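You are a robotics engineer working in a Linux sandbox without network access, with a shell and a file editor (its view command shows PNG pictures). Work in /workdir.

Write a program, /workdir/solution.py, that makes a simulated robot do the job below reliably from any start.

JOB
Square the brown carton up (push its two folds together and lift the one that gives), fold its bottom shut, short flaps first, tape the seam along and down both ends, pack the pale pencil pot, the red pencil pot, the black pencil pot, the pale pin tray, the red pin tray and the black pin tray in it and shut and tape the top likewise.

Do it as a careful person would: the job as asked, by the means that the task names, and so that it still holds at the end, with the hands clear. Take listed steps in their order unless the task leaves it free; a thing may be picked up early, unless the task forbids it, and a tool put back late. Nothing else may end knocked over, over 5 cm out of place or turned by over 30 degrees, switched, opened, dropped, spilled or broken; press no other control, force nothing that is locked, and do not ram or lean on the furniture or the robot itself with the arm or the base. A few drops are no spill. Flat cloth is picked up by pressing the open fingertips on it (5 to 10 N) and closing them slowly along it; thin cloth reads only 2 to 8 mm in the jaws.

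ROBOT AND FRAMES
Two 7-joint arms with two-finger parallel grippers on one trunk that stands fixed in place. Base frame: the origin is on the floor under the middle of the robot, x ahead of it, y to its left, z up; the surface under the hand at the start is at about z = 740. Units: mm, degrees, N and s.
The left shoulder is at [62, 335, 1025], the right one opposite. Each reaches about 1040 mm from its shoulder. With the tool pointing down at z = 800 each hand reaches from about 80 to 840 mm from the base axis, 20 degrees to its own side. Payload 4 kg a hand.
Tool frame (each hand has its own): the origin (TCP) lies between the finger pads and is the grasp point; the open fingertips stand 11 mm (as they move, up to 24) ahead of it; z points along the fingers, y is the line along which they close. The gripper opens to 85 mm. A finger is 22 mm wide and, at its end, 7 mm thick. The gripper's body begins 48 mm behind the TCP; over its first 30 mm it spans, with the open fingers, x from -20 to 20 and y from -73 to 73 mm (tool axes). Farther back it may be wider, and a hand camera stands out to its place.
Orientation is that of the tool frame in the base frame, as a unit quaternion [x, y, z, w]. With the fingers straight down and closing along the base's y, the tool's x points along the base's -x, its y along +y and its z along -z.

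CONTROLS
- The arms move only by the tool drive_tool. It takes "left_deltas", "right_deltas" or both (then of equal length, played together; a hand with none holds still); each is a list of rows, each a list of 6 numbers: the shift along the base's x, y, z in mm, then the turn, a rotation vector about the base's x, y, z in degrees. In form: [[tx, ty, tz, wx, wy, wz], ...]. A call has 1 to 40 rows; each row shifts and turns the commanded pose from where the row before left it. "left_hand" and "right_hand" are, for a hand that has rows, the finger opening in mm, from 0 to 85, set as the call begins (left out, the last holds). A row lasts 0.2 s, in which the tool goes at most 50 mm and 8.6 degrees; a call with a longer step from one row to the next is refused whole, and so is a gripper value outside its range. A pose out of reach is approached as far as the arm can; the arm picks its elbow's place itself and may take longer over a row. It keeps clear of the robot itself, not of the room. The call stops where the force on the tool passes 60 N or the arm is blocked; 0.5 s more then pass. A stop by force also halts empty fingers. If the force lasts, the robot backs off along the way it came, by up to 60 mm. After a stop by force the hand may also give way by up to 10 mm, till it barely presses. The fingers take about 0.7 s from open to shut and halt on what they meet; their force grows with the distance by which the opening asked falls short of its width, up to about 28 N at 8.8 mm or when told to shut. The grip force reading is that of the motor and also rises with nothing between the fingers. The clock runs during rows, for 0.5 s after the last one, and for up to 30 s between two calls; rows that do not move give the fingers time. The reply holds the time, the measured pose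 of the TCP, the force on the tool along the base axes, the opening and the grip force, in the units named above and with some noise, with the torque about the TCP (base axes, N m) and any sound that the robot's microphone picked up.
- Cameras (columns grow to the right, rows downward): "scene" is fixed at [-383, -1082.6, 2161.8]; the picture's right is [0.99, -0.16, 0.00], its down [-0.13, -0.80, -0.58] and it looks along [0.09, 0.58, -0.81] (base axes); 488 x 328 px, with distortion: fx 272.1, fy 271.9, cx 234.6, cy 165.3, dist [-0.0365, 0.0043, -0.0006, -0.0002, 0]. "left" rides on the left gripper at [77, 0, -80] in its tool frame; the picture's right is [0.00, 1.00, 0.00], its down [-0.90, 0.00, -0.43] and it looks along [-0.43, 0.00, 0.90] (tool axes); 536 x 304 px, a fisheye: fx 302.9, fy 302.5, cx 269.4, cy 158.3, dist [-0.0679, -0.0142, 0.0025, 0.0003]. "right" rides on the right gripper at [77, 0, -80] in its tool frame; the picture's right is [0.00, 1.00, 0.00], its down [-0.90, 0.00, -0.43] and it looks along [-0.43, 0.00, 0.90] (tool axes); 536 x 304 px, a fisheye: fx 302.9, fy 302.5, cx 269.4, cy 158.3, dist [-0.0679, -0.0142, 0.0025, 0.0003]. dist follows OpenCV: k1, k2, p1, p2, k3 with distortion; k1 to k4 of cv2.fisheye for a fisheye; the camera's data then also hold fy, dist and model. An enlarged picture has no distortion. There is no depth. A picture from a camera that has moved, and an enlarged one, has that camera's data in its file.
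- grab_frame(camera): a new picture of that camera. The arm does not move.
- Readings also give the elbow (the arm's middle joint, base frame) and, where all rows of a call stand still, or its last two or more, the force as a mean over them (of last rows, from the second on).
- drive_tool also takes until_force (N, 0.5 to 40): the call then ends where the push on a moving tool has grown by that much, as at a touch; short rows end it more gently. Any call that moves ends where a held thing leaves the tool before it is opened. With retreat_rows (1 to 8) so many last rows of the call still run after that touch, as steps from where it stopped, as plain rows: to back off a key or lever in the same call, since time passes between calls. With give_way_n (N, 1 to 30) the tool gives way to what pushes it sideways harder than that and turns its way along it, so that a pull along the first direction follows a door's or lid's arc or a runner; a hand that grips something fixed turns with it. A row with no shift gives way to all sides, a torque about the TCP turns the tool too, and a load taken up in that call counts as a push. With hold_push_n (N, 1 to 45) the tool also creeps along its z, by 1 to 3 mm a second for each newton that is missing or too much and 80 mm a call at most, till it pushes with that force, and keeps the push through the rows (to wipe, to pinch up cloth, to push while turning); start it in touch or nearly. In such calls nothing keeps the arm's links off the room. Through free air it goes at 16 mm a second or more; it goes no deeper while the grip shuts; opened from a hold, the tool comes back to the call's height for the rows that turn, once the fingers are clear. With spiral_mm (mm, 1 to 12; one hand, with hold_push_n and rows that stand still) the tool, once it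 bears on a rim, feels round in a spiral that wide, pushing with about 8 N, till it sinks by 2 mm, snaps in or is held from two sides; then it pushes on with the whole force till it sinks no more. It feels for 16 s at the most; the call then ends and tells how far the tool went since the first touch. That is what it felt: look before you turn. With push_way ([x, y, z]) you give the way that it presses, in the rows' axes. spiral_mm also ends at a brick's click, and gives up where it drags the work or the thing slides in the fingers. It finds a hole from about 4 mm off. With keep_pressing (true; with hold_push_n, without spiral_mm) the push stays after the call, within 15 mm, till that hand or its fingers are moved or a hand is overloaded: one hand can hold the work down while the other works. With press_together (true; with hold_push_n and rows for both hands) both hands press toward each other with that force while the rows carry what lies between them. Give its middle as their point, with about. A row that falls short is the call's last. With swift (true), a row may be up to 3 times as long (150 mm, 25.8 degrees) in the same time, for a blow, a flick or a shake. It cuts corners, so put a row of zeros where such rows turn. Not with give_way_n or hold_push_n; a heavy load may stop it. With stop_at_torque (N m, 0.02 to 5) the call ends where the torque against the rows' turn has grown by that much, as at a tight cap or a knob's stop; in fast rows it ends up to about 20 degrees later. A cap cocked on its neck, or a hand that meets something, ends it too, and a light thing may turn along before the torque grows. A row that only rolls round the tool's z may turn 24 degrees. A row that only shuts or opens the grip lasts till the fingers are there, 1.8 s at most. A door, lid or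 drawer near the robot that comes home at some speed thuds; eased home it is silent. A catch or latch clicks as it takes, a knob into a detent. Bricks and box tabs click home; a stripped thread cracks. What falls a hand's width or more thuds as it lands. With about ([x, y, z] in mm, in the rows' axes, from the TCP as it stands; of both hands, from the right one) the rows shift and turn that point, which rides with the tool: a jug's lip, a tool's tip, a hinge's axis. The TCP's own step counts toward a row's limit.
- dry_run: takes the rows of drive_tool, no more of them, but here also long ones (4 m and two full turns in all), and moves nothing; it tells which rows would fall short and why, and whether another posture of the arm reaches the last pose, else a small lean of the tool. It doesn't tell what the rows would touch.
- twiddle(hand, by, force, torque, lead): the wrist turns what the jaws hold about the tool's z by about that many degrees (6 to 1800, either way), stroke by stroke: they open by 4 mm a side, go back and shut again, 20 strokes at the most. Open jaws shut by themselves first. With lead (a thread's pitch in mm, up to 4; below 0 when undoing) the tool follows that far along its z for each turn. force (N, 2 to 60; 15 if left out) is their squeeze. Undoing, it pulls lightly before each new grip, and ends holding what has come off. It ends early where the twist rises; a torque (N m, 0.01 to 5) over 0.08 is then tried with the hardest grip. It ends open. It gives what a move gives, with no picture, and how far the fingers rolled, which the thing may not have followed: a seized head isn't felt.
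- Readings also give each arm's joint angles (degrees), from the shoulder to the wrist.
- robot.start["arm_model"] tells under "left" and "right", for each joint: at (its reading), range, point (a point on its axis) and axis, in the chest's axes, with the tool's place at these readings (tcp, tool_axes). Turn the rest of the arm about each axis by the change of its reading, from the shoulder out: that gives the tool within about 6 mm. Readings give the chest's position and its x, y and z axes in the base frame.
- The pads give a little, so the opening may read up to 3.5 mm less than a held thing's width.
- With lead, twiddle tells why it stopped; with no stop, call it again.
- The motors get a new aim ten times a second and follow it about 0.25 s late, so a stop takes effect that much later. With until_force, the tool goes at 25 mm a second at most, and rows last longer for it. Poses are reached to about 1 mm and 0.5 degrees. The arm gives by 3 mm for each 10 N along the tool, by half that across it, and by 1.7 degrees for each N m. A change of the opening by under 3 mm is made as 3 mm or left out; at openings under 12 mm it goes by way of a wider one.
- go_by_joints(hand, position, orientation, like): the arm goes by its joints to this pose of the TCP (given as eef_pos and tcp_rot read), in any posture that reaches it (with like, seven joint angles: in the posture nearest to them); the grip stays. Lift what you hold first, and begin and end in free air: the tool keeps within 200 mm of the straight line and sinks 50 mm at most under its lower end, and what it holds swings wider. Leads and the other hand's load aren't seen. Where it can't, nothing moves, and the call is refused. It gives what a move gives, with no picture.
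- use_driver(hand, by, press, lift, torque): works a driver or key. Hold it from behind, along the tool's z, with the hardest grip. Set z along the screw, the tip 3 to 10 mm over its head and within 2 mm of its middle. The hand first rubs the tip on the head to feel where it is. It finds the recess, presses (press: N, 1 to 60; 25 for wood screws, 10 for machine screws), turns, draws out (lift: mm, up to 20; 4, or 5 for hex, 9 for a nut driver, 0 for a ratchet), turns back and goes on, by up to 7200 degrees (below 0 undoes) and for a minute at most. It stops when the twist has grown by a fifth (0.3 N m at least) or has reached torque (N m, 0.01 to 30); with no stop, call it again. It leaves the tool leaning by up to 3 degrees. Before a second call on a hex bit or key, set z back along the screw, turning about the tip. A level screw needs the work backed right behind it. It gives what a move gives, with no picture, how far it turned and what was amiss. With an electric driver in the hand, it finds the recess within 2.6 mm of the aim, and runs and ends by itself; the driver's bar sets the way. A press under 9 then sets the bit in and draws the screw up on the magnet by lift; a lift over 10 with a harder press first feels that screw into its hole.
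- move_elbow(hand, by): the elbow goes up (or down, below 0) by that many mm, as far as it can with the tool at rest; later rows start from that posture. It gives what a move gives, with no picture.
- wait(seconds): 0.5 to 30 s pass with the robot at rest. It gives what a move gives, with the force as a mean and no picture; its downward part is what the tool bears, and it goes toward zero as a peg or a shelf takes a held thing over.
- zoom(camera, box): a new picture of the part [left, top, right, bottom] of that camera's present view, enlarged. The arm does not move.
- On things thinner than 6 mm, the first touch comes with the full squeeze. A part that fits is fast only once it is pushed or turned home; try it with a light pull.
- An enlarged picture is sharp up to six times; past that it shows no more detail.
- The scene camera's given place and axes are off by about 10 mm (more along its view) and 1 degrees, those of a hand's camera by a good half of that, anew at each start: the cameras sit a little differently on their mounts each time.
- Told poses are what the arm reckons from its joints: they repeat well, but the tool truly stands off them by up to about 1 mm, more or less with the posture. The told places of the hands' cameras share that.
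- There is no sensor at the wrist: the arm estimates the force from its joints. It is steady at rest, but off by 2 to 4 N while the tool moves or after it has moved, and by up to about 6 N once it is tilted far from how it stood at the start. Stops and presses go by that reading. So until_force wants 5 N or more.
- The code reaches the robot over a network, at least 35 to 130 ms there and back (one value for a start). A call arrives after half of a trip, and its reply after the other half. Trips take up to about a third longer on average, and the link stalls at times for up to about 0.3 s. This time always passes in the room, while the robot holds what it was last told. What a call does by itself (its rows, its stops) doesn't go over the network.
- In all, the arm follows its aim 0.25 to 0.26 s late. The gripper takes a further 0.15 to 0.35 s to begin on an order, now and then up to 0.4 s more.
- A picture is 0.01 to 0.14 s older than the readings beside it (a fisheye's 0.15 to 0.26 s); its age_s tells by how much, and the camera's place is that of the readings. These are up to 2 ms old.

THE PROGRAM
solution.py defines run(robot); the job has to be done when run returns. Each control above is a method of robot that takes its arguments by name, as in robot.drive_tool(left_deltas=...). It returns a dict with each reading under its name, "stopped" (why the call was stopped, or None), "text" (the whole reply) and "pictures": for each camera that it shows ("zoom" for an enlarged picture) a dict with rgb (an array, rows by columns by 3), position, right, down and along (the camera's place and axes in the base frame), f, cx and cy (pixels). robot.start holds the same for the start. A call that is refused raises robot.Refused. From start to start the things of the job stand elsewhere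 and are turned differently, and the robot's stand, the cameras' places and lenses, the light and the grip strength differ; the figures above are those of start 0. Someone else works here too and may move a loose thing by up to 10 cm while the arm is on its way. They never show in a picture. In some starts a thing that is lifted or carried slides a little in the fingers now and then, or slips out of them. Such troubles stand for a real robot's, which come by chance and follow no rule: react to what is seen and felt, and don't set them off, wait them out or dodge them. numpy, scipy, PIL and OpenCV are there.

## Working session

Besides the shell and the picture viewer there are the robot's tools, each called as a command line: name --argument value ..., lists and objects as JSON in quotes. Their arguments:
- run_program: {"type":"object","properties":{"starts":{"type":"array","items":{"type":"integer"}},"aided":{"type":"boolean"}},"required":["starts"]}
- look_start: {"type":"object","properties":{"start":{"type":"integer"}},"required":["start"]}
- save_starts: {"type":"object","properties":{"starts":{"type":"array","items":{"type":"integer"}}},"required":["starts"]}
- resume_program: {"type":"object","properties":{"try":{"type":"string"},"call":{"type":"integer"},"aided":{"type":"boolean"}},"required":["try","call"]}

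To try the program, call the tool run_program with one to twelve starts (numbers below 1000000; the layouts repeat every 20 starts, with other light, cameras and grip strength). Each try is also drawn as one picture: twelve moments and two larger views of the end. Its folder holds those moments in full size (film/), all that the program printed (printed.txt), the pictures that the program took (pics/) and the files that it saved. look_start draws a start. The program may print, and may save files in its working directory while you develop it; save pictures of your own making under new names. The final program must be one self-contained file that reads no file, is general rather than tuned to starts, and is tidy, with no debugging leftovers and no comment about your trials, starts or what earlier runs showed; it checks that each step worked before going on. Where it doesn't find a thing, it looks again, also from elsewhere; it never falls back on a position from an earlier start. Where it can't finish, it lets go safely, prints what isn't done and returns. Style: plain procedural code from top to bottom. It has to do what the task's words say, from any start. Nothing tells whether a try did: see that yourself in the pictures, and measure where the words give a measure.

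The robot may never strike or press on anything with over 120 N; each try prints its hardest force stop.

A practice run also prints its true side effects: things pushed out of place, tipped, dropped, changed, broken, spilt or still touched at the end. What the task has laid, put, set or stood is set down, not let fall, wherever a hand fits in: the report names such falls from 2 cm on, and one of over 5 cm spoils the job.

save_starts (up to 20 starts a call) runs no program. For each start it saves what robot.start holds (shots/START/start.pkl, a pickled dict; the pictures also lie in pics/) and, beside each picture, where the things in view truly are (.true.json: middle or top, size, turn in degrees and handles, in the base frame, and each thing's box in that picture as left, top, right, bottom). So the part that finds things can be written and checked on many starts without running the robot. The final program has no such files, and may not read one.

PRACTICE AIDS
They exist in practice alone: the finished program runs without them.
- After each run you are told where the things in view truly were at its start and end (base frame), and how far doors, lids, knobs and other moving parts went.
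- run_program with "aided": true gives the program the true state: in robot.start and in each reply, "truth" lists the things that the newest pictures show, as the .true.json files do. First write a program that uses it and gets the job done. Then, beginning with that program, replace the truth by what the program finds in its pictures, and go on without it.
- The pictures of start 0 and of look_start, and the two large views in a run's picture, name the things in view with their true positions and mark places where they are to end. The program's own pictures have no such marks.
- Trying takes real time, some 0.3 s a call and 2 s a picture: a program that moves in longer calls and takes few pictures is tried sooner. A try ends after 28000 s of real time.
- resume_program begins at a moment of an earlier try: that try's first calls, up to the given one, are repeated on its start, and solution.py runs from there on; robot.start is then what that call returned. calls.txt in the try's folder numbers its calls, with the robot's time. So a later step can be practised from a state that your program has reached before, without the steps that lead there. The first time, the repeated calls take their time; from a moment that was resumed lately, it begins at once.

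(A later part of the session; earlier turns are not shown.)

run_program --starts '[80,81,82,83,84,85,86,87,88,89,90,91]' --aided true

```text
start 80: the program ran to its end; ended at 1612 s after 705 calls; force stops 0; side effects: none; picture: runs/086_start80/film.png
truly, at the start (base frame, mm): brown carton middle [473.0, -307.0, 742.0], turned -105.0 degrees; pale pencil pot middle [357.0, 175.0, 775.0], turned 55.0 degrees; brown carton inside top [432.0, -296.0, 823.0], turned -105.0 degrees; red pencil pot middle [357.0, 45.0, 775.0], turned -108.0 degrees; black pencil pot middle [603.0, 117.0, 775.0], turned -4.0 degrees; pale pin tray middle [345.0, -67.0, 757.0], turned -99.0 degrees; red pin tray middle [484.0, -78.0, 757.0], turned -170.0 degrees; black pin tray middle [511.0, 44.0, 757.0], turned -16.0 degrees; brown carton left wall middle [481.0, -278.0, 748.0], turned to 2.0 degrees (shut 90.0, open 0.0); brown carton left bottom flap middle [399.0, -256.0, 748.0], turned to 0.0 degrees (shut 90.0, open 0.0); brown carton left top flap middle [563.0, -301.0, 748.0], turned to 0.0 degrees (shut 90.0, open 0.0); brown carton front bottom flap middle [387.0, -284.0, 742.0], turned to 0.0 degrees (shut 90.0, open 0.0); brown carton front top flap middle [558.0, -331.0, 742.0], turned to 0.0 degrees (shut 90.0, open 0.0); brown carton back wall middle [431.0, -462.0, 751.0], turned to 178.0 degrees (shut 90.0, open 0.0); brown carton back bottom flap middle [345.0, -438.0, 751.0], turned to 0.0 degrees (shut 90.0, open 0.0); brown carton back top flap middle [516.0, -485.0, 751.0], turned to 0.0 degrees (shut 90.0, open 0.0)
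truly, at the end (base frame, mm): brown carton middle [569.0, -323.0, 790.0], turned -81.0 degrees; pale pencil pot middle [524.0, -268.0, 782.0], turned 10.0 degrees; brown carton inside top [489.0, -337.0, 748.0], turned -81.0 degrees; red pencil pot middle [534.0, -325.0, 778.0], turned -169.0 degrees; black pencil pot middle [545.0, -393.0, 782.0], turned -80.0 degrees; pale pin tray middle [446.0, -282.0, 764.0], turned 10.0 degrees; red pin tray middle [460.0, -338.0, 762.0], turned 10.0 degrees; black pin tray middle [459.0, -429.0, 790.0], turned -170.0 degrees; peen hammer middle [328.0, 562.0, 788.0], turned -90.0 degrees; label feeder middle [599.0, 570.0, 777.0], turned -90.0 degrees
truly, parts that move: brown carton left wall turns from 90 (shut) to 0 (open) degrees: 2 at the start, 2 to 133.6 on the way, 88.8 at the end; brown carton left bottom flap turns from 90 (shut) to 0 (open) degrees: 0 at the start, 0 to 93.7 on the way, 89.7 at the end; brown carton left top flap turns from 90 (shut) to 0 (open) degrees: 0 at the start, -0.1 to 0 on the way, -0.1 at the end; brown carton front bottom flap turns from 90 (shut) to 0 (open) degrees: 0 at the start, 0 to 90.4 on the way, 90 at the end; brown carton front top flap turns from 90 (shut) to 0 (open) degrees: 0 at the start, -33.2 to 2.1 on the way, -13.6 at the end; brown carton back wall turns from 90 (shut) to 0 (open) degrees: 178 at the start, 46.4 to 178 on the way, 91.2 at the end; brown carton back bottom flap turns from 90 (shut) to 0 (open) degrees: 0 at the start, -3.4 to 90.3 on the way, 90 at the end; brown carton back top flap turns from 90 (shut) to 0 (open) degrees: 0 at the start, -41.8 to 1.2 on the way, -18.4 at the end
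284 tape_seam:1792>lay_tape:1752>carry_gun:1510>move:293>check_hold:266 the tape gun has slipped out of the fingers
799 pack:1881>shift_item:1830 the black pencil pot is no longer under the hand
873 pack:1881>shift_item:1837>move:293>check_hold:266 the black pencil pot has slipped out of the fingers
1029 pack:1881>shift_item:1837>move:293>check_hold:266 the pale pin tray has slipped out of the fingers
1124 pack:1881>shift_item:1837>move:293>check_hold:266 the red pin tray has slipped out of the fingers
1221 pack:1881>shift_item:1837>move:293>check_hold:266 the black pin tray has slipped out of the fingers
1301 pack:1881>shift_item:1830 the black pin tray is no longer under the hand
1347 pack:1881>shift_item:1836>take:1375 the fingers missed the black pin tray
1394 pack:1881>shift_item:1836>take:1375 the fingers missed the black pin tray
1440 pack:1881>shift_item:1836>take:1375 the fingers missed the black pin tray
1486 pack:1881>shift_item:1836>take:1375 the fingers missed the black pin tray
1524 pack:1881>shift_item:1830 the black pin tray is no longer under the hand
1571 pack:1881>shift_item:1836>take:1375 the fingers missed the black pin tray
1612 pack:1881>shift_item:1830 the black pin tray is no longer under the hand
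GAVE UP at 13 pack the black pin tray

start 81: the program ran to its end; ended at 1637 s after 626 calls; force stops 0; side effects: none; picture: runs/086_start81/film.png
truly, at the start (base frame, mm): brown carton middle [588.0, -225.0, 742.0], turned -105.0 degrees; pale pencil pot middle [438.0, 32.0, 775.0], turned 101.0 degrees; brown carton inside top [547.0, -214.0, 823.0], turned -105.0 degrees; red pencil pot middle [495.0, 208.0, 775.0], turned -172.0 degrees; black pencil pot middle [534.0, 116.0, 775.0], turned -140.0 degrees; pale pin tray middle [388.0, -104.0, 757.0], turned -43.0 degrees; red pin tray middle [405.0, 199.0, 757.0], turned -129.0 degrees; black pin tray middle [572.0, 11.0, 757.0], turned -171.0 degrees; brown carton left bottom flap middle [513.0, -174.0, 748.0], turned to 0.0 degrees (shut 90.0, open 0.0); brown carton front bottom flap middle [502.0, -202.0, 742.0], turned to 0.0 degrees (shut 90.0, open 0.0); brown carton left wall middle [595.0, -195.0, 748.0], turned to 2.0 degrees (shut 90.0, open 0.0); brown carton back bottom flap middle [461.0, -356.0, 751.0], turned to 0.0 degrees (shut 90.0, open 0.0); brown carton back wall middle [547.0, -379.0, 751.0], turned to 178.0 degrees (shut 90.0, open 0.0); brown carton left top flap middle [678.0, -217.0, 748.0], turned to 0.0 degrees (shut 90.0, open 0.0); brown carton front top flap middle [674.0, -247.0, 742.0], turned to 0.0 degrees (shut 90.0, open 0.0); brown carton back top flap middle [633.0, -402.0, 751.0], turned to 0.0 degrees (shut 90.0, open 0.0)
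truly, at the end (base frame, mm): brown carton middle [571.0, -324.0, 790.0], turned -79.0 degrees; peen hammer middle [378.0, 612.0, 788.0], turned -90.0 degrees; paper label middle [596.0, 620.0, 816.0], turned -90.0 degrees; red tape gun middle [545.0, -651.0, 769.0], turned 34.0 degrees; brown carton right top flap middle [504.0, -409.0, 834.0], turned to 90.0 degrees (shut 90.0, open 0.0); brown carton right wall middle [511.0, -449.0, 790.0], turned to 89.8 degrees (shut 90.0, open 0.0)
truly, parts that move: brown carton left bottom flap turns from 90 (shut) to 0 (open) degrees: 0 at the start, 0 to 93.8 on the way, 89.7 at the end; brown carton front bottom flap turns from 90 (shut) to 0 (open) degrees: 0 at the start, 0 to 90.5 on the way, 90 at the end; brown carton left wall turns from 90 (shut) to 0 (open) degrees: 2 at the start, 2 to 134.8 on the way, 89.8 at the end; brown carton back bottom flap turns from 90 (shut) to 0 (open) degrees: 0 at the start, -2.8 to 90.3 on the way, 90 at the end; brown carton back wall turns from 90 (shut) to 0 (open) degrees: 178 at the start, 45.2 to 178 on the way, 90.2 at the end; brown carton left top flap turns from 90 (shut) to 0 (open) degrees: 0 at the start, 0 to 94.8 on the way, 89.9 at the end; brown carton front top flap turns from 90 (shut) to 0 (open) degrees: 0 at the start, -33.3 to 90.3 on the way, 90.2 at the end; brown carton back top flap turns from 90 (shut) to 0 (open) degrees: 0 at the start, -41.6 to 90.5 on the way, 90.2 at the end
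289 tape_seam:1792>lay_tape:1754>check_grip:1503 the tape gun has turned in the fingers
294 withdraw:1913>move:293>check_hold:266 the tape gun has slipped out of the fingers heard: thud
869 pack:1881>shift_item:1837>move:293>check_hold:266 the red pencil pot has slipped out of the fingers
1202 pack:1881>shift_item:1837>move:293>check_hold:266 the pale pin tray has slipped out of the fingers heard: thud
DONE 1636.8

start 82: the program ran to its end; ended at 1696 s after 642 calls; force stops 0; side effects: none; picture: runs/086_start82/film.png
truly, at the start (base frame, mm): brown carton middle [504.0, -306.0, 742.0], turned -107.0 degrees; pale pencil pot middle [535.0, -93.0, 775.0], turned 177.0 degrees; brown carton inside top [464.0, -294.0, 823.0], turned -107.0 degrees; red pencil pot middle [612.0, -90.0, 775.0], turned -3.0 degrees; black pencil pot middle [374.0, 14.0, 775.0], turned -6.0 degrees; pale pin tray middle [432.0, -80.0, 757.0], turned -145.0 degrees; red pin tray middle [495.0, 113.0, 757.0], turned 23.0 degrees; black pin tray middle [646.0, 167.0, 757.0], turned 43.0 degrees; brown carton left bottom flap middle [432.0, -253.0, 748.0], turned to 0.0 degrees (shut 90.0, open 0.0); brown carton left wall middle [513.0, -277.0, 748.0], turned to 2.0 degrees (shut 90.0, open 0.0); brown carton front bottom flap middle [419.0, -280.0, 742.0], turned to 0.0 degrees (shut 90.0, open 0.0); brown carton left top flap middle [594.0, -301.0, 748.0], turned to 0.0 degrees (shut 90.0, open 0.0); brown carton back bottom flap middle [374.0, -434.0, 751.0], turned to 0.0 degrees (shut 90.0, open 0.0); brown carton back wall middle [459.0, -459.0, 751.0], turned to 178.0 degrees (shut 90.0, open 0.0); brown carton front top flap middle [590.0, -331.0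, 742.0], turned to 0.0 degrees (shut 90.0, open 0.0); brown carton back top flap middle [544.0, -484.0, 751.0], turned to 0.0 degrees (shut 90.0, open 0.0)
truly, at the end (base frame, mm): brown carton middle [530.0, -255.0, 790.0], turned -67.0 degrees; peen hammer middle [378.0, 562.0, 788.0], turned -90.0 degrees; red tape gun middle [498.0, -693.0, 769.0], turned 9.0 degrees; paper label middle [596.0, 570.0, 816.0], turned -90.0 degrees
truly, parts that move: brown carton left bottom flap turns from 90 (shut) to 0 (open) degrees: 0 at the start, 0 to 93.6 on the way, 89.7 at the end; brown carton left wall turns from 90 (shut) to 0 (open) degrees: 2 at the start, 2 to 134.1 on the way, 89.5 at the end; brown carton front bottom flap turns from 90 (shut) to 0 (open) degrees: 0 at the start, 0 to 90.5 on the way, 90 at the end; brown carton left top flap turns from 90 (shut) to 0 (open) degrees: 0 at the start, 0 to 93.5 on the way, 90 at the end; brown carton back bottom flap turns from 90 (shut) to 0 (open) degrees: 0 at the start, -3.7 to 90.3 on the way, 90 at the end; brown carton back wall turns from 90 (shut) to 0 (open) degrees: 178 at the start, 45.9 to 178 on the way, 90.5 at the end; brown carton front top flap turns from 90 (shut) to 0 (open) degrees: 0 at the start, -39.4 to 90.3 on the way, 90.3 at the end; brown carton back top flap turns from 90 (shut) to 0 (open) degrees: 0 at the start, -36 to 90.5 on the way, 90.2 at the end
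275 tape_seam:1792>lay_tape:1752>carry_gun:1510>move:293>check_hold:266 the tape gun has slipped out of the fingers
888 pack:1881>shift_item:1830 the pale pin tray is no longer under the hand
937 pack:1881>shift_item:1837>move:293>check_hold:266 the pale pin tray has slipped out of the fingers
1236 tape_seam:1792>lay_tape:1752>carry_gun:1510>move:293>check_hold:266 the tape gun has slipped out of the fingers
1422 tape_seam:1792>lay_tape:1757>check_still:1307 the upright carton is no longer where it was
DONE 1695.9

start 83: the program ran to its end; ended at 1851 s after 784 calls; force stops 0; side effects: pk tray2 was dropped, not set down; picture: runs/086_start83/film.png
truly, at the start (base frame, mm): brown carton middle [373.0, -155.0, 742.0], turned -90.0 degrees; pale pencil pot middle [572.0, 179.0, 775.0], turned -32.0 degrees; brown carton inside top [331.0, -155.0, 823.0], turned -90.0 degrees; red pencil pot middle [383.0, 103.0, 775.0], turned -168.0 degrees; black pencil pot middle [235.0, 185.0, 775.0], turned 3.0 degrees; pale pin tray middle [545.0, -47.0, 757.0], turned -80.0 degrees; red pin tray middle [345.0, 256.0, 757.0], turned 152.0 degrees; black pin tray middle [581.0, 64.0, 757.0], turned 144.0 degrees; brown carton back top flap middle [462.0, -315.0, 751.0], turned to 0.0 degrees (shut 90.0, open 0.0); brown carton front top flap middle [462.0, -155.0, 742.0], turned to 0.0 degrees (shut 90.0, open 0.0); leaflet middle [707.0, -235.0, 873.0], turned -90.0 degrees; brown carton left top flap middle [458.0, -125.0, 748.0], turned to 0.0 degrees (shut 90.0, open 0.0); brown carton back wall middle [373.0, -315.0, 751.0], turned to 178.0 degrees (shut 90.0, open 0.0); brown carton left wall middle [373.0, -125.0, 748.0], turned to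 2.0 degrees (shut 90.0, open 0.0); brown carton back bottom flap middle [284.0, -315.0, 751.0], turned to 0.0 degrees (shut 90.0, open 0.0); brown carton front bottom flap middle [284.0, -155.0, 742.0], turned to 0.0 degrees (shut 90.0, open 0.0)
truly, at the end (base frame, mm): brown carton middle [531.0, -303.0, 790.0], turned -79.0 degrees; pale pencil pot middle [483.0, -245.0, 782.0], turned 11.0 degrees; brown carton inside top [450.0, -319.0, 748.0], turned -79.0 degrees; red pencil pot middle [493.0, -300.0, 780.0], turned -168.0 degrees; black pencil pot middle [508.0, -370.0, 782.0], turned 11.0 degrees; pale pin tray middle [411.0, -262.0, 764.0], turned 11.0 degrees; red pin tray middle [419.0, -320.0, 761.0], turned -169.0 degrees; black pin tray middle [401.0, -307.0, 804.0], turned 112.0 degrees; brown carton back top flap middle [357.0, -337.0, 877.0], turned to -18.7 degrees (shut 90.0, open 0.0); brown carton left top flap middle [429.0, -209.0, 875.0], turned to 0.0 degrees (shut 90.0, open 0.0); brown carton back wall middle [370.0, -334.0, 790.0], turned to 90.2 degrees (shut 90.0, open 0.0); brown carton left wall middle [429.0, -209.0, 790.0], turned to 89.8 degrees (shut 90.0, open 0.0); brown carton left bottom flap middle [437.0, -249.0, 745.0], turned to 89.7 degrees (shut 90.0, open 0.0); brown carton back bottom flap middle [410.0, -327.0, 742.0], turned to 90.0 degrees (shut 90.0, open 0.0); red tape gun middle [393.0, -611.0, 769.0], turned 14.0 degrees; brown carton right top flap middle [472.0, -429.0, 875.0], turned to -0.0 degrees (shut 90.0, open 0.0)
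truly, parts that move: brown carton back top flap turns from 90 (shut) to 0 (open) degrees: 0 at the start, -42.1 to 2.4 on the way, -18.7 at the end; brown carton front top flap turns from 90 (shut) to 0 (open) degrees: 0 at the start, -34 to 2 on the way, -14.2 at the end; brown carton left top flap turns from 90 (shut) to 0 (open) degrees: 0 at the start, 0 to 0 on the way, 0 at the end; brown carton back wall turns from 90 (shut) to 0 (open) degrees: 178 at the start, 45.6 to 178 on the way, 90.2 at the end; brown carton left wall turns from 90 (shut) to 0 (open) degrees: 2 at the start, 2 to 134.4 on the way, 89.8 at the end; brown carton back bottom flap turns from 90 (shut) to 0 (open) degrees: 0 at the start, -3.6 to 90.3 on the way, 90 at the end; brown carton front bottom flap turns from 90 (shut) to 0 (open) degrees: 0 at the start, 0 to 90.5 on the way, 90 at the end; brown carton left bottom flap turns from 90 (shut) to 0 (open) degrees: 0 at the start, 0 to 93.7 on the way, 89.7 at the end
830 the pale pencil pot is no longer under the hand
688 pack:1881>shift_item:1837>move:293>check_hold:266 the pale pencil pot has slipped out of the fingers
760 pack:1881>shift_item:1837>move:293>check_hold:266 the pale pencil pot has slipped out of the fingers
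859 pack:1881>shift_item:1837>move:293>check_hold:266 the pale pencil pot has slipped out of the fingers
1027 pack:1881>shift_item:1837>move:293>check_hold:266 the black pencil pot has slipped out of the fingers
1468 pack:1881>shift_item:1837>move:293>check_hold:266 the black pin tray has slipped out of the fingers
1554 pack:1879>tip_item:1858>come_near:1364 the black pin tray does not stay in one place
1602 pack:1879>tip_item:1858>come_near:1355>travel:372>travel:367>move:308 the left hand did not get where it should left hand out of reach, approached as far as the arm can: row 3 (row 3: the arm would meet the other arm; short by 4.0 mm and 0.0 degrees)
1644 pack:1879>tip_item:1858>come_near:1355>travel:372>travel:367>move:308 the left hand did not get where it should left hand out of reach, approached as far as the arm can: row 3 (row 3: the arm would meet the other arm; short by 9.0 mm and 0.0 degrees)
1685 pack:1879>tip_item:1858>come_near:1355>travel:372>travel:367>move:308 the left hand did not get where it should left hand out of reach, approached as far as the arm can: row 3 (row 3: the arm would meet the other arm; short by 5.0 mm and 0.0 degrees)
1727 pack:1879>tip_item:1858>come_near:1355>travel:372>travel:367>move:308 the left hand did not get where it should left hand out of reach, approached as far as the arm can: row 3 (row 3: the arm would meet the other arm; short by 8.0 mm and 0.0 degrees)
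1768 pack:1879>tip_item:1858>come_near:1355>travel:372>travel:367>move:308 the left hand did not get where it should left hand out of reach, approached as far as the arm can: row 3 (row 3: the arm would meet the other arm; short by 4.0 mm and 0.0 degrees)
1808 pack:1879>tip_item:1858>come_near:1355>travel:372>travel:367>move:308 the left hand did not get where it should left hand out of reach, approached as far as the arm can: row 3 (row 3: the arm would meet the other arm; short by 5.0 mm and 0.0 degrees)
1851 pack:1879>tip_item:1858>come_near:1355>travel:372>travel:367>move:308 the left hand did not get where it should left hand out of reach, approached as far as the arm can: row 4 (row 4: the arm would meet the other arm; short by 43.0 mm and 0.0 degrees)
GAVE UP at 13 pack the black pin tray

start 84: the program ran to its end; ended at 1495 s after 652 calls; force stops 0; side effects: none; picture: runs/086_start84/film.png
truly, at the start (base frame, mm): brown carton middle [381.0, -76.0, 742.0], turned -74.0 degrees; pale pencil pot middle [309.0, 294.0, 775.0], turned -42.0 degrees; brown carton inside top [341.0, -88.0, 823.0], turned -74.0 degrees; red pencil pot middle [541.0, 389.0, 775.0], turned 91.0 degrees; black pencil pot middle [590.0, 230.0, 775.0], turned 129.0 degrees; pale pin tray middle [363.0, 117.0, 757.0], turned -155.0 degrees; red pin tray middle [448.0, 236.0, 757.0], turned 152.0 degrees; black pin tray middle [553.0, 86.0, 757.0], turned -90.0 degrees; brown carton left top flap middle [454.0, -23.0, 748.0], turned to 0.0 degrees (shut 90.0, open 0.0); brown carton front top flap middle [466.0, -51.0, 742.0], turned to 0.0 degrees (shut 90.0, open 0.0); brown carton left wall middle [373.0, -47.0, 748.0], turned to 2.0 degrees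 (shut 90.0, open 0.0); brown carton back top flap middle [511.0, -205.0, 751.0], turned to 0.0 degrees (shut 90.0, open 0.0); brown carton back wall middle [426.0, -230.0, 751.0], turned to 178.0 degrees (shut 90.0, open 0.0); brown carton left bottom flap middle [291.0, -71.0, 748.0], turned to 0.0 degrees (shut 90.0, open 0.0); brown carton front bottom flap middle [296.0, -101.0, 742.0], turned to 0.0 degrees (shut 90.0, open 0.0); leaflet middle [732.0, -130.0, 873.0], turned -83.0 degrees
truly, at the end (base frame, mm): brown carton middle [449.0, -370.0, 790.0], turned -90.0 degrees; pale pencil pot middle [412.0, -307.0, 782.0], turned -91.0 degrees; red pencil pot middle [409.0, -366.0, 778.0], turned -180.0 degrees; black pencil pot middle [410.0, -435.0, 782.0], turned 90.0 degrees; pale pin tray middle [336.0, -307.0, 764.0], turned 180.0 degrees; red pin tray middle [337.0, -367.0, 761.0], turned 179.0 degrees; black pin tray middle [342.0, -303.0, 807.0], turned -32.0 degrees; peen hammer middle [328.0, 762.0, 788.0], turned -90.0 degrees; paper label middle [546.0, 770.0, 816.0], turned -90.0 degrees; label feeder middle [599.0, 770.0, 777.0], turned -90.0 degrees
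truly, parts that move: brown carton left top flap turns from 90 (shut) to 0 (open) degrees: 0 at the start, 0 to 0 on the way, -0 at the end; brown carton front top flap turns from 90 (shut) to 0 (open) degrees: 0 at the start, -34.7 to 2 on the way, -14.4 at the end; brown carton left wall turns from 90 (shut) to 0 (open) degrees: 2 at the start, 2 to 133.9 on the way, 89.3 at the end; brown carton back top flap turns from 90 (shut) to 0 (open) degrees: 0 at the start, -41.1 to 2.5 on the way, -18.1 at the end; brown carton back wall turns from 90 (shut) to 0 (open) degrees: 178 at the start, 46.1 to 178 on the way, 90.7 at the end; brown carton left bottom flap turns from 90 (shut) to 0 (open) degrees: 0 at the start, 0 to 94 on the way, 89.7 at the end; brown carton front bottom flap turns from 90 (shut) to 0 (open) degrees: 0 at the start, 0 to 90.5 on the way, 90 at the end; brown carton back bottom flap turns from 90 (shut) to 0 (open) degrees: 0 at the start, -4.4 to 90.3 on the way, 90 at the end
678 pack:1881>shift_item:1837>move:293>check_hold:266 the pale pencil pot has slipped out of the fingers
986 pack:1881>shift_item:1830 the pale pin tray is no longer under the hand
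1120 pack:1881>shift_item:1837>move:293>check_hold:266 the black pin tray has slipped out of the fingers
1199 pack:1881>shift_item:1830 the black pin tray is no longer under the hand
1238 pack:1881>shift_item:1830 the black pin tray is no longer under the hand
1278 pack:1881>shift_item:1830 the black pin tray is no longer under the hand
1318 pack:1881>shift_item:1830 the black pin tray is no longer under the hand
1366 pack:1881>shift_item:1836>take:1375 the fingers missed the black pin tray
1406 pack:1881>shift_item:1830 the black pin tray is no longer under the hand
1448 pack:1881>shift_item:1826>come_near:1355>travel:372>travel:367>move:308 the right hand did not get where it should right hand out of reach, approached as far as the arm can: row 4 (row 4: the arm would meet the other arm; short by 9.0 mm and 0.0 degrees)
1495 pack:1881>shift_item:1826>come_near:1355>travel:372>travel:367>move:308 the right hand did not get where it should right hand out of reach, approached as far as the arm can: row 4 (row 4: the arm would meet the other arm; short by 10.0 mm and 0.0 degrees)
GAVE UP at 13 pack the black pin tray

start 85: the program ran to its end; ended at 4524 s after 1791 calls; force stops 0; side effects: none; picture: runs/086_start85/film.png
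truly, at the start (base frame, mm): brown carton middle [373.0, -55.0, 742.0], turned -90.0 degrees; pale pencil pot middle [498.0, 364.0, 775.0], turned 46.0 degrees; brown carton inside top [331.0, -55.0, 823.0], turned -90.0 degrees; red pencil pot middle [409.0, 317.0, 775.0], turned 32.0 degrees; black pencil pot middle [312.0, 293.0, 775.0], turned 23.0 degrees; pale pin tray middle [268.0, 160.0, 757.0], turned -118.0 degrees; red pin tray middle [415.0, 140.0, 757.0], turned -15.0 degrees; black pin tray middle [583.0, 216.0, 757.0], turned 24.0 degrees; brown carton left top flap middle [458.0, -25.0, 748.0], turned to 0.0 degrees (shut 90.0, open 0.0); brown carton front top flap middle [462.0, -55.0, 742.0], turned to 0.0 degrees (shut 90.0, open 0.0); brown carton left wall middle [373.0, -25.0, 748.0], turned to 2.0 degrees (shut 90.0, open 0.0); brown carton back top flap middle [462.0, -215.0, 751.0], turned to 0.0 degrees (shut 90.0, open 0.0); leaflet middle [707.0, -135.0, 873.0], turned -90.0 degrees; brown carton back wall middle [373.0, -215.0, 751.0], turned to 178.0 degrees (shut 90.0, open 0.0); brown carton left bottom flap middle [288.0, -25.0, 748.0], turned to 0.0 degrees (shut 90.0, open 0.0); brown carton front bottom flap middle [284.0, -55.0, 742.0], turned to 0.0 degrees (shut 90.0, open 0.0)
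truly, at the end (base frame, mm): brown carton middle [518.0, -240.0, 790.0], turned -71.0 degrees; pale pencil pot middle [460.0, -191.0, 782.0], turned 110.0 degrees; brown carton inside top [441.0, -267.0, 748.0], turned -71.0 degrees; red pencil pot middle [401.0, -20.0, 775.0], turned 89.0 degrees; black pencil pot middle [312.0, 293.0, 775.0], turned 23.0 degrees; pale pin tray middle [268.0, 160.0, 757.0], turned -118.0 degrees; red pin tray middle [415.0, 140.0, 757.0], turned -15.0 degrees; black pin tray middle [583.0, 216.0, 757.0], turned 24.0 degrees; brown carton left top flap middle [404.0, -162.0, 875.0], turned to -0.0 degrees (shut 90.0, open 0.0); brown carton left wall middle [404.0, -162.0, 790.0], turned to 89.8 degrees (shut 90.0, open 0.0); brown carton back top flap middle [352.0, -298.0, 877.0], turned to -18.0 degrees (shut 90.0, open 0.0); brown carton front top flap middle [528.0, -237.0, 877.0], turned to -15.0 degrees (shut 90.0, open 0.0); red tape gun middle [393.0, -551.0, 769.0], turned 29.0 degrees; brown carton left bottom flap middle [418.0, -200.0, 746.0], turned to 89.7 degrees (shut 90.0, open 0.0); brown carton right top flap middle [478.0, -373.0, 875.0], turned to 0.1 degrees (shut 90.0, open 0.0); brown carton back wall middle [364.0, -294.0, 790.0], turned to 90.2 degrees (shut 90.0, open 0.0)
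truly, parts that move: brown carton left top flap turns from 90 (shut) to 0 (open) degrees: 0 at the start, 0 to 0 on the way, -0 at the end; brown carton front top flap turns from 90 (shut) to 0 (open) degrees: 0 at the start, -35.5 to 1.9 on the way, -15 at the end; brown carton left wall turns from 90 (shut) to 0 (open) degrees: 2 at the start, 2 to 134.4 on the way, 89.8 at the end; brown carton back top flap turns from 90 (shut) to 0 (open) degrees: 0 at the start, -40.9 to 1.2 on the way, -18 at the end; brown carton back wall turns from 90 (shut) to 0 (open) degrees: 178 at the start, 45.6 to 178 on the way, 90.2 at the end; brown carton left bottom flap turns from 90 (shut) to 0 (open) degrees: 0 at the start, 0 to 93.7 on the way, 89.7 at the end; brown carton front bottom flap turns from 90 (shut) to 0 (open) degrees: 0 at the start, 0 to 90.4 on the way, 90 at the end; brown carton back bottom flap turns from 90 (shut) to 0 (open) degrees: 0 at the start, -3 to 90.3 on the way, 89.9 at the end
164 stand_bottom_up:1611>carry:1603 the carton is not fast between the hands
283 look_again:1945>look_for:1342 the lying carton is not to be found
384 look_again:1945>look_for:1342 the lying carton is not to be found
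506 look_again:1945>look_for:1342 the lying carton is not to be found
812 tape_seam:1792>lay_tape:1752>carry_gun:1510>move:293>check_hold:266 the tape gun has slipped out of the fingers
1452 pack:1881>shift_item:1836>take:1375 the fingers missed the red pencil pot
1509 pack:1881>shift_item:1837>move:293>check_hold:266 the red pencil pot has slipped out of the fingers
1959 pack:1882 the red pencil pot does not get into the carton
2412 pack:1882 the red pencil pot does not get into the carton
2846 pack:1882 the red pencil pot does not get into the carton
3265 pack:1882 the red pencil pot does not get into the carton
3684 pack:1882 the red pencil pot does not get into the carton
4082 pack:1882 the red pencil pot does not get into the carton
4524 pack:1882 the red pencil pot does not get into the carton
GAVE UP at 9 pack the red pencil pot

start 86: the program ran to its end; ended at 2228 s after 861 calls; force stops 0; side effects: pk pot2 was dropped, not set down; picture: runs/086_start86/film.png
truly, at the start (base frame, mm): brown carton middle [554.0, -135.0, 742.0], turned -114.0 degrees; pale pencil pot middle [470.0, 316.0, 775.0], turned 123.0 degrees; brown carton inside top [516.0, -118.0, 823.0], turned -114.0 degrees; red pencil pot middle [593.0, 303.0, 775.0], turned 141.0 degrees; black pencil pot middle [425.0, 182.0, 775.0], turned 172.0 degrees; pale pin tray middle [428.0, 88.0, 757.0], turned 42.0 degrees; red pin tray middle [537.0, 163.0, 757.0], turned 21.0 degrees; black pin tray middle [748.0, 122.0, 757.0], turned 135.0 degrees; brown carton left wall middle [567.0, -108.0, 748.0], turned to 2.0 degrees (shut 90.0, open 0.0); brown carton left bottom flap middle [489.0, -73.0, 748.0], turned to 0.0 degrees (shut 90.0, open 0.0); brown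 carton front bottom flap middle [473.0, -99.0, 742.0], turned to 0.0 degrees (shut 90.0, open 0.0); brown carton left top flap middle [644.0, -143.0, 748.0], turned to 0.0 degrees (shut 90.0, open 0.0); brown carton front top flap middle [635.0, -172.0, 742.0], turned to 0.0 degrees (shut 90.0, open 0.0); brown carton back wall middle [488.0, -281.0, 751.0], turned to 178.0 degrees (shut 90.0, open 0.0); brown carton back bottom flap middle [407.0, -244.0, 751.0], turned to 0.0 degrees (shut 90.0, open 0.0); brown carton back top flap middle [569.0, -318.0, 751.0], turned to 0.0 degrees (shut 90.0, open 0.0)
truly, at the end (base frame, mm): brown carton middle [575.0, -257.0, 790.0], turned -69.0 degrees; black pencil pot middle [188.0, -34.0, 72.0], turned -42.0 degrees; peen hammer middle [428.0, 712.0, 788.0], turned -90.0 degrees; paper label middle [646.0, 720.0, 816.0], turned -90.0 degrees
truly, parts that move: brown carton left wall turns from 90 (shut) to 0 (open) degrees: 2 at the start, 2 to 134 on the way, 89.9 at the end; brown carton left bottom flap turns from 90 (shut) to 0 (open) degrees: 0 at the start, 0 to 93.5 on the way, 89.7 at the end; brown carton front bottom flap turns from 90 (shut) to 0 (open) degrees: 0 at the start, 0 to 90.4 on the way, 90 at the end; brown carton left top flap turns from 90 (shut) to 0 (open) degrees: 0 at the start, 0 to 94.5 on the way, 89.9 at the end; brown carton front top flap turns from 90 (shut) to 0 (open) degrees: 0 at the start, -34.1 to 90.3 on the way, 90.2 at the end; brown carton back wall turns from 90 (shut) to 0 (open) degrees: 178 at the start, 46 to 178 on the way, 90.1 at the end; brown carton back bottom flap turns from 90 (shut) to 0 (open) degrees: 0 at the start, -3.3 to 90.3 on the way, 90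 at the end; brown carton back top flap turns from 90 (shut) to 0 (open) degrees: 0 at the start, -42.4 to 90.5 on the way, 90.1 at the end
272 tape_seam:1792>lay_tape:1752>carry_gun:1510>move:293>check_hold:266 the tape gun has slipped out of the fingers
922 pack:1881>shift_item:1837>move:293>check_hold:266 the black pencil pot has slipped out of the fingers heard: thud
The black pencil pot is not on the table; it is taken to have fallen into the carton
1032 pack:1881>shift_item:1837>move:293>check_hold:266 the pale pin tray has slipped out of the fingers
1171 pack:1879>tip_item:1861>take:1375 the fingers missed the pale pin tray
1235 pack:1879>tip_item:1861>take:1375 the fingers missed the pale pin tray
1294 pack:1879>tip_item:1858>come_near:1361 the pale pin tray has fallen over
1585 pack:1881>shift_item:1830 the red pin tray is no longer under the hand
1894 tape_seam:1792>lay_tape:1752>carry_gun:1510>move:293>check_hold:266 the tape gun has slipped out of the fingers
DONE 2227.9

start 87: the program ran to its end; ended at 2999 s after 1132 calls; force stops 0; side effects: none; picture: runs/086_start87/film.png
truly, at the start (base frame, mm): brown carton middle [349.0, -135.0, 742.0], turned -73.0 degrees; pale pencil pot middle [384.0, 294.0, 775.0], turned -53.0 degrees; brown carton inside top [308.0, -147.0, 823.0], turned -73.0 degrees; red pencil pot middle [576.0, 346.0, 775.0], turned -66.0 degrees; black pencil pot middle [497.0, 120.0, 775.0], turned 90.0 degrees; pale pin tray middle [399.0, 75.0, 757.0], turned -81.0 degrees; red pin tray middle [339.0, 194.0, 757.0], turned -88.0 degrees; black pin tray middle [618.0, 173.0, 757.0], turned 113.0 degrees; brown carton front top flap middle [434.0, -109.0, 742.0], turned to 0.0 degrees (shut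 90.0, open 0.0); brown carton left top flap middle [421.0, -81.0, 748.0], turned to 0.0 degrees (shut 90.0, open 0.0); brown carton back top flap middle [480.0, -262.0, 751.0], turned to 0.0 degrees (shut 90.0, open 0.0); leaflet middle [761.0, -166.0, 873.0], turned -94.0 degrees; brown carton left wall middle [340.0, -106.0, 748.0], turned to 2.0 degrees (shut 90.0, open 0.0); brown carton back wall middle [395.0, -288.0, 751.0], turned to 178.0 degrees (shut 90.0, open 0.0); brown carton left bottom flap middle [259.0, -130.0, 748.0], turned to 0.0 degrees (shut 90.0, open 0.0); brown carton front bottom flap middle [264.0, -160.0, 742.0], turned to 0.0 degrees (shut 90.0, open 0.0)
truly, at the end (base frame, mm): brown carton middle [510.0, -263.0, 790.0], turned -73.0 degrees; peen hammer middle [328.0, 712.0, 788.0], turned -90.0 degrees; paper label middle [546.0, 720.0, 816.0], turned -90.0 degrees; label feeder middle [599.0, 720.0, 777.0], turned -90.0 degrees; red tape gun middle [553.0, -544.0, 769.0], turned 8.0 degrees; brown carton right top flap middle [452.0, -357.0, 834.0], turned to 89.9 degrees (shut 90.0, open 0.0)
truly, parts that move: brown carton front top flap turns from 90 (shut) to 0 (open) degrees: 0 at the start, -43.8 to 90.3 on the way, 90.2 at the end; brown carton left top flap turns from 90 (shut) to 0 (open) degrees: 0 at the start, 0 to 94.6 on the way, 89.9 at the end; brown carton back top flap turns from 90 (shut) to 0 (open) degrees: 0 at the start, -32.2 to 90.4 on the way, 90.1 at the end; brown carton left wall turns from 90 (shut) to 0 (open) degrees: 2 at the start, 2 to 133.9 on the way, 88.5 at the end; brown carton back wall turns from 90 (shut) to 0 (open) degrees: 178 at the start, 46.1 to 178 on the way, 91.5 at the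 end; brown carton left bottom flap turns from 90 (shut) to 0 (open) degrees: 0 at the start, 0 to 93.4 on the way, 89.7 at the end; brown carton front bottom flap turns from 90 (shut) to 0 (open) degrees: 0 at the start, 0 to 90.4 on the way, 90 at the end; brown carton back bottom flap turns from 90 (shut) to 0 (open) degrees: 0 at the start, -3.3 to 90.3 on the way, 90 at the end
278 tape_seam:1792>lay_tape:1752>carry_gun:1510>move:293>check_hold:266 the tape gun has slipped out of the fingers
355 tape_seam:1792>lay_tape:1752>carry_gun:1510>move:293>check_hold:266 the tape gun has slipped out of the fingers
883 pack:1881>shift_item:1830 the red pencil pot is no longer under the hand
1030 pack:1881>shift_item:1837>move:293>check_hold:266 the pale pin tray has slipped out of the fingers
1212 pack:1881>shift_item:1837>move:293>check_hold:266 the pale pin tray has slipped out of the fingers heard: thud
1520 tape_seam:1792>lay_tape:1752>carry_gun:1510>move:293>check_hold:266 the tape gun has slipped out of the fingers
1663 look_again:1947>look_for_lost:1934>look_at:1348>look_for:1342 the tape gun is not to be found
1794 look_again:1947>look_for_lost:1934>look_at:1348>look_for:1342 the tape gun is not to be found
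1919 look_again:1947>look_for_lost:1934>look_at:1348>look_for:1342 the tape gun is not to be found
2044 look_again:1947>look_for_lost:1934>look_at:1348>look_for:1342 the tape gun is not to be found
2205 look_again:1947>look_for_lost:1934>look_at:1348>look_for:1342 the tape gun is not to be found
2372 look_again:1947>look_for_lost:1934>look_at:1348>look_for:1342 the tape gun is not to be found
2541 look_again:1947>look_for_lost:1934>look_at:1348>look_for:1342 the tape gun is not to be found
DONE 2998.9

start 88: the program ran to its end; ended at 1248 s after 525 calls; force stops 0; side effects: carton leaflet is still touched; pk pot1 was dropped, not set down; picture: runs/086_start88/film.png
truly, at the start (base frame, mm): brown carton middle [346.0, -215.0, 742.0], turned -74.0 degrees; pale pencil pot middle [528.0, 208.0, 775.0], turned 137.0 degrees; brown carton inside top [306.0, -227.0, 823.0], turned -74.0 degrees; red pencil pot middle [618.0, -43.0, 775.0], turned 40.0 degrees; black pencil pot middle [351.0, 46.0, 775.0], turned 90.0 degrees; pale pin tray middle [291.0, 139.0, 757.0], turned 102.0 degrees; red pin tray middle [473.0, 45.0, 757.0], turned -133.0 degrees; black pin tray middle [640.0, 100.0, 757.0], turned -176.0 degrees; brown carton back top flap middle [476.0, -344.0, 751.0], turned to 0.0 degrees (shut 90.0, open 0.0); brown carton back wall middle [390.0, -369.0, 751.0], turned to 178.0 degrees (shut 90.0, open 0.0); leaflet middle [689.0, -332.0, 873.0], turned -90.0 degrees; brown carton front top flap middle [431.0, -190.0, 742.0], turned to 0.0 degrees (shut 90.0, open 0.0); brown carton left top flap middle [419.0, -162.0, 748.0], turned to 0.0 degrees (shut 90.0, open 0.0); brown carton left wall middle [338.0, -186.0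, 748.0], turned to 2.0 degrees (shut 90.0, open 0.0); brown carton back bottom flap middle [305.0, -393.0, 751.0], turned to 0.0 degrees (shut 90.0, open 0.0); brown carton front bottom flap middle [261.0, -240.0, 742.0], turned to 0.0 degrees (shut 90.0, open 0.0)
truly, at the end (base frame, mm): brown carton middle [547.0, -322.0, 790.0], turned -80.0 degrees; pale pencil pot middle [499.0, -265.0, 782.0], turned -169.0 degrees; brown carton inside top [467.0, -336.0, 748.0], turned -80.0 degrees; red pencil pot middle [575.0, -204.0, 766.0], turned 12.0 degrees; black pencil pot middle [351.0, 46.0, 775.0], turned 90.0 degrees; pale pin tray middle [291.0, 139.0, 757.0], turned 102.0 degrees; red pin tray middle [473.0, 45.0, 757.0], turned -133.0 degrees; black pin tray middle [640.0, 100.0, 757.0], turned -176.0 degrees; brown carton left wall middle [447.0, -227.0, 790.0], turned to 89.5 degrees (shut 90.0, open 0.0); brown carton left bottom flap middle [454.0, -267.0, 745.0], turned to 89.7 degrees (shut 90.0, open 0.0); brown carton front bottom flap middle [507.0, -329.0, 742.0], turned to 90.0 degrees (shut 90.0, open 0.0); brown carton front top flap middle [558.0, -320.0, 877.0], turned to -16.0 degrees (shut 90.0, open 0.0); brown carton left top flap middle [447.0, -227.0, 875.0], turned to 0.0 degrees (shut 90.0, open 0.0); leaflet middle [747.0, -334.0, 873.0], turned -90.0 degrees; brown carton back bottom flap middle [426.0, -345.0, 742.0], turned to 90.0 degrees (shut 90.0, open 0.0); brown carton right bottom flap middle [479.0, -407.0, 745.0], turned to 89.7 degrees (shut 90.0, open 0.0)
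truly, parts that move: brown carton back top flap turns from 90 (shut) to 0 (open) degrees: 0 at the start, -40.1 to 1.2 on the way, -17.6 at the end; brown carton back wall turns from 90 (shut) to 0 (open) degrees: 178 at the start, 45.5 to 178 on the way, 90.5 at the end; brown carton front top flap turns from 90 (shut) to 0 (open) degrees: 0 at the start, -36.9 to 1.8 on the way, -16 at the end; brown carton left top flap turns from 90 (shut) to 0 (open) degrees: 0 at the start, 0 to 0 on the way, 0 at the end; brown carton left wall turns from 90 (shut) to 0 (open) degrees: 2 at the start, 2 to 134.5 on the way, 89.5 at the end; brown carton back bottom flap turns from 90 (shut) to 0 (open) degrees: 0 at the start, -3.2 to 90.3 on the way, 90 at the end; brown carton front bottom flap turns from 90 (shut) to 0 (open) degrees: 0 at the start, 0 to 90.5 on the way, 90 at the end; brown carton left bottom flap turns from 90 (shut) to 0 (open) degrees: 0 at the start, 0 to 93.8 on the way, 89.7 at the end
287 tape_seam:1792>lay_tape:1752>carry_gun:1510>move:293>check_hold:266 the tape gun has slipped out of the fingers
892 pack:1881>shift_item:1837>move:293>check_hold:266 the red pencil pot has slipped out of the fingers
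988 pack:1879>tip_item:1860>descend:315 something is in the way of the fingers
1023 pack:1879>tip_item:1858>come_near:1355>travel:372>travel:367>move:308 the right hand did not get where it should right hand out of reach, approached as far as the arm can: row 1 (row 1: joint 6 at its end (1 is at the shoulder); short by 7.0 mm and 2.0 degrees)
1056 pack:1879>tip_item:1858>come_near:1355>travel:372>travel:367>move:308 the right hand did not get where it should right hand out of reach, approached as far as the arm can: row 1 (row 1: joint 6 at its end (1 is at the shoulder); short by 7.0 mm and 2.0 degrees)
1098 pack:1879>tip_item:1860>descend:315 something is in the way of the fingers
1136 pack:1879>tip_item:1858>come_near:1355>travel:372>travel:367>move:308 the right hand did not get where it should right hand out of reach, approached as far as the arm can: row 1 (row 1: joint 6 at its end (1 is at the shoulder); short by 8.0 mm and 2.0 degrees)
1170 pack:1879>tip_item:1858>come_near:1355>travel:372>travel:367>move:308 the right hand did not get where it should right hand out of reach, approached as far as the arm can: row 1 (row 1: joint 6 at its end (1 is at the shoulder); short by 9.0 mm and 2.0 degrees)
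1205 pack:1879>tip_item:1858>come_near:1355>travel:372>travel:367>move:308 the right hand did not get where it should right hand out of reach, approached as far as the arm can: row 1 (row 1: joint 6 at its end (1 is at the shoulder); short by 9.0 mm and 2.0 degrees)
1248 pack:1879>tip_item:1860>descend:314>move:308 the right hand did not get where it should
GAVE UP at 9 pack the red pencil pot

start 89: the program ran to its end; ended at 1306 s after 533 calls; force stops 0; side effects: pk pot1 is still touched; pk pot1 was dropped, not set down; picture: runs/086_start89/film.png
truly, at the start (base frame, mm): brown carton middle [408.0, -76.0, 742.0], turned -70.0 degrees; pale pencil pot middle [529.0, 251.0, 775.0], turned -121.0 degrees; brown carton inside top [368.0, -90.0, 823.0], turned -70.0 degrees; red pencil pot middle [540.0, 159.0, 775.0], turned -42.0 degrees; black pencil pot middle [695.0, 232.0, 775.0], turned -80.0 degrees; pale pin tray middle [349.0, 112.0, 757.0], turned 173.0 degrees; red pin tray middle [361.0, 202.0, 757.0], turned -169.0 degrees; black pin tray middle [451.0, 362.0, 757.0], turned 76.0 degrees; brown carton front top flap middle [492.0, -46.0, 742.0], turned to 0.0 degrees (shut 90.0, open 0.0); brown carton left top flap middle [478.0, -19.0, 748.0], turned to 0.0 degrees (shut 90.0, open 0.0); brown carton back top flap middle [545.0, -197.0, 751.0], turned to 0.0 degrees (shut 90.0, open 0.0); brown carton left wall middle [398.0, -48.0, 748.0], turned to 2.0 degrees (shut 90.0, open 0.0); brown carton back wall middle [462.0, -227.0, 751.0], turned to 178.0 degrees (shut 90.0, open 0.0); leaflet middle [793.0, -194.0, 873.0], turned -99.0 degrees; brown carton left bottom flap middle [318.0, -76.0, 748.0], turned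 to 0.0 degrees (shut 90.0, open 0.0); brown carton front bottom flap middle [324.0, -106.0, 742.0], turned to 0.0 degrees (shut 90.0, open 0.0)
truly, at the end (base frame, mm): brown carton middle [504.0, -214.0, 790.0], turned -70.0 degrees; pale pencil pot middle [446.0, -168.0, 782.0], turned -160.0 degrees; brown carton inside top [427.0, -242.0, 748.0], turned -70.0 degrees; red pencil pot middle [332.0, 80.0, 766.0], turned 78.0 degrees; black pencil pot middle [695.0, 232.0, 775.0], turned -80.0 degrees; pale pin tray middle [353.0, 129.0, 757.0], turned 168.0 degrees; red pin tray middle [361.0, 202.0, 757.0], turned -169.0 degrees; black pin tray middle [451.0, 362.0, 757.0], turned 76.0 degrees; brown carton left wall middle [389.0, -139.0, 790.0], turned to 88.6 degrees (shut 90.0, open 0.0); brown carton left top flap middle [389.0, -139.0, 875.0], turned to 0.0 degrees (shut 90.0, open 0.0); brown carton left bottom flap middle [404.0, -177.0, 745.0], turned to 89.7 degrees (shut 90.0, open 0.0); brown carton front bottom flap middle [465.0, -228.0, 742.0], turned to 90.0 degrees (shut 90.0, open 0.0); brown carton front top flap middle [517.0, -209.0, 876.0], turned to -20.0 degrees (shut 90.0, open 0.0); brown carton back bottom flap middle [389.0, -260.0, 742.0], turned to 90.0 degrees (shut 90.0, open 0.0); brown carton back wall middle [351.0, -274.0, 790.0], turned to 91.4 degrees (shut 90.0, open 0.0); brown carton back top flap middle [343.0, -277.0, 878.0], turned to -13.1 degrees (shut 90.0, open 0.0)
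truly, parts that move: brown carton front top flap turns from 90 (shut) to 0 (open) degrees: 0 at the start, -44.2 to 2.2 on the way, -20 at the end; brown carton left top flap turns from 90 (shut) to 0 (open) degrees: 0 at the start, 0 to 0 on the way, 0 at the end; brown carton back top flap turns from 90 (shut) to 0 (open) degrees: 0 at the start, -31.7 to 1.6 on the way, -13.1 at the end; brown carton left wall turns from 90 (shut) to 0 (open) degrees: 2 at the start, 2 to 133.4 on the way, 88.6 at the end; brown carton back wall turns from 90 (shut) to 0 (open) degrees: 178 at the start, 46.6 to 178 on the way, 91.4 at the end; brown carton left bottom flap turns from 90 (shut) to 0 (open) degrees: 0 at the start, 0 to 93.7 on the way, 89.7 at the end; brown carton front bottom flap turns from 90 (shut) to 0 (open) degrees: 0 at the start, 0 to 90.4 on the way, 90 at the end; brown carton back bottom flap turns from 90 (shut) to 0 (open) degrees: 0 at the start, -3.5 to 90.3 on the way, 90 at the end
630 pack:1881>shift_item:1830 the pale pencil pot is no longer under the hand
752 pack:1881>shift_item:1837>move:293>check_hold:266 the red pencil pot has slipped out of the fingers
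820 pack:1881>shift_item:1836>take:1375 the fingers missed the red pencil pot
884 pack:1881>shift_item:1836>take:1375 the fingers missed the red pencil pot
948 pack:1881>shift_item:1836>take:1375 the fingers missed the red pencil pot
1021 pack:1881>shift_item:1830 the red pencil pot is no longer under the hand
1082 pack:1881>shift_item:1836>take:1375 the fingers missed the red pencil pot
1160 pack:1881>shift_item:1836>take:1375 the fingers missed the red pencil pot
1233 pack:1881>shift_item:1836>take:1375 the fingers missed the red pencil pot
1306 pack:1881>shift_item:1836>take:1375 the fingers missed the red pencil pot
GAVE UP at 9 pack the red pencil pot

start 90: the program ran to its end; ended at 1681 s after 679 calls; force stops 0; side effects: none; picture: runs/086_start90/film.png
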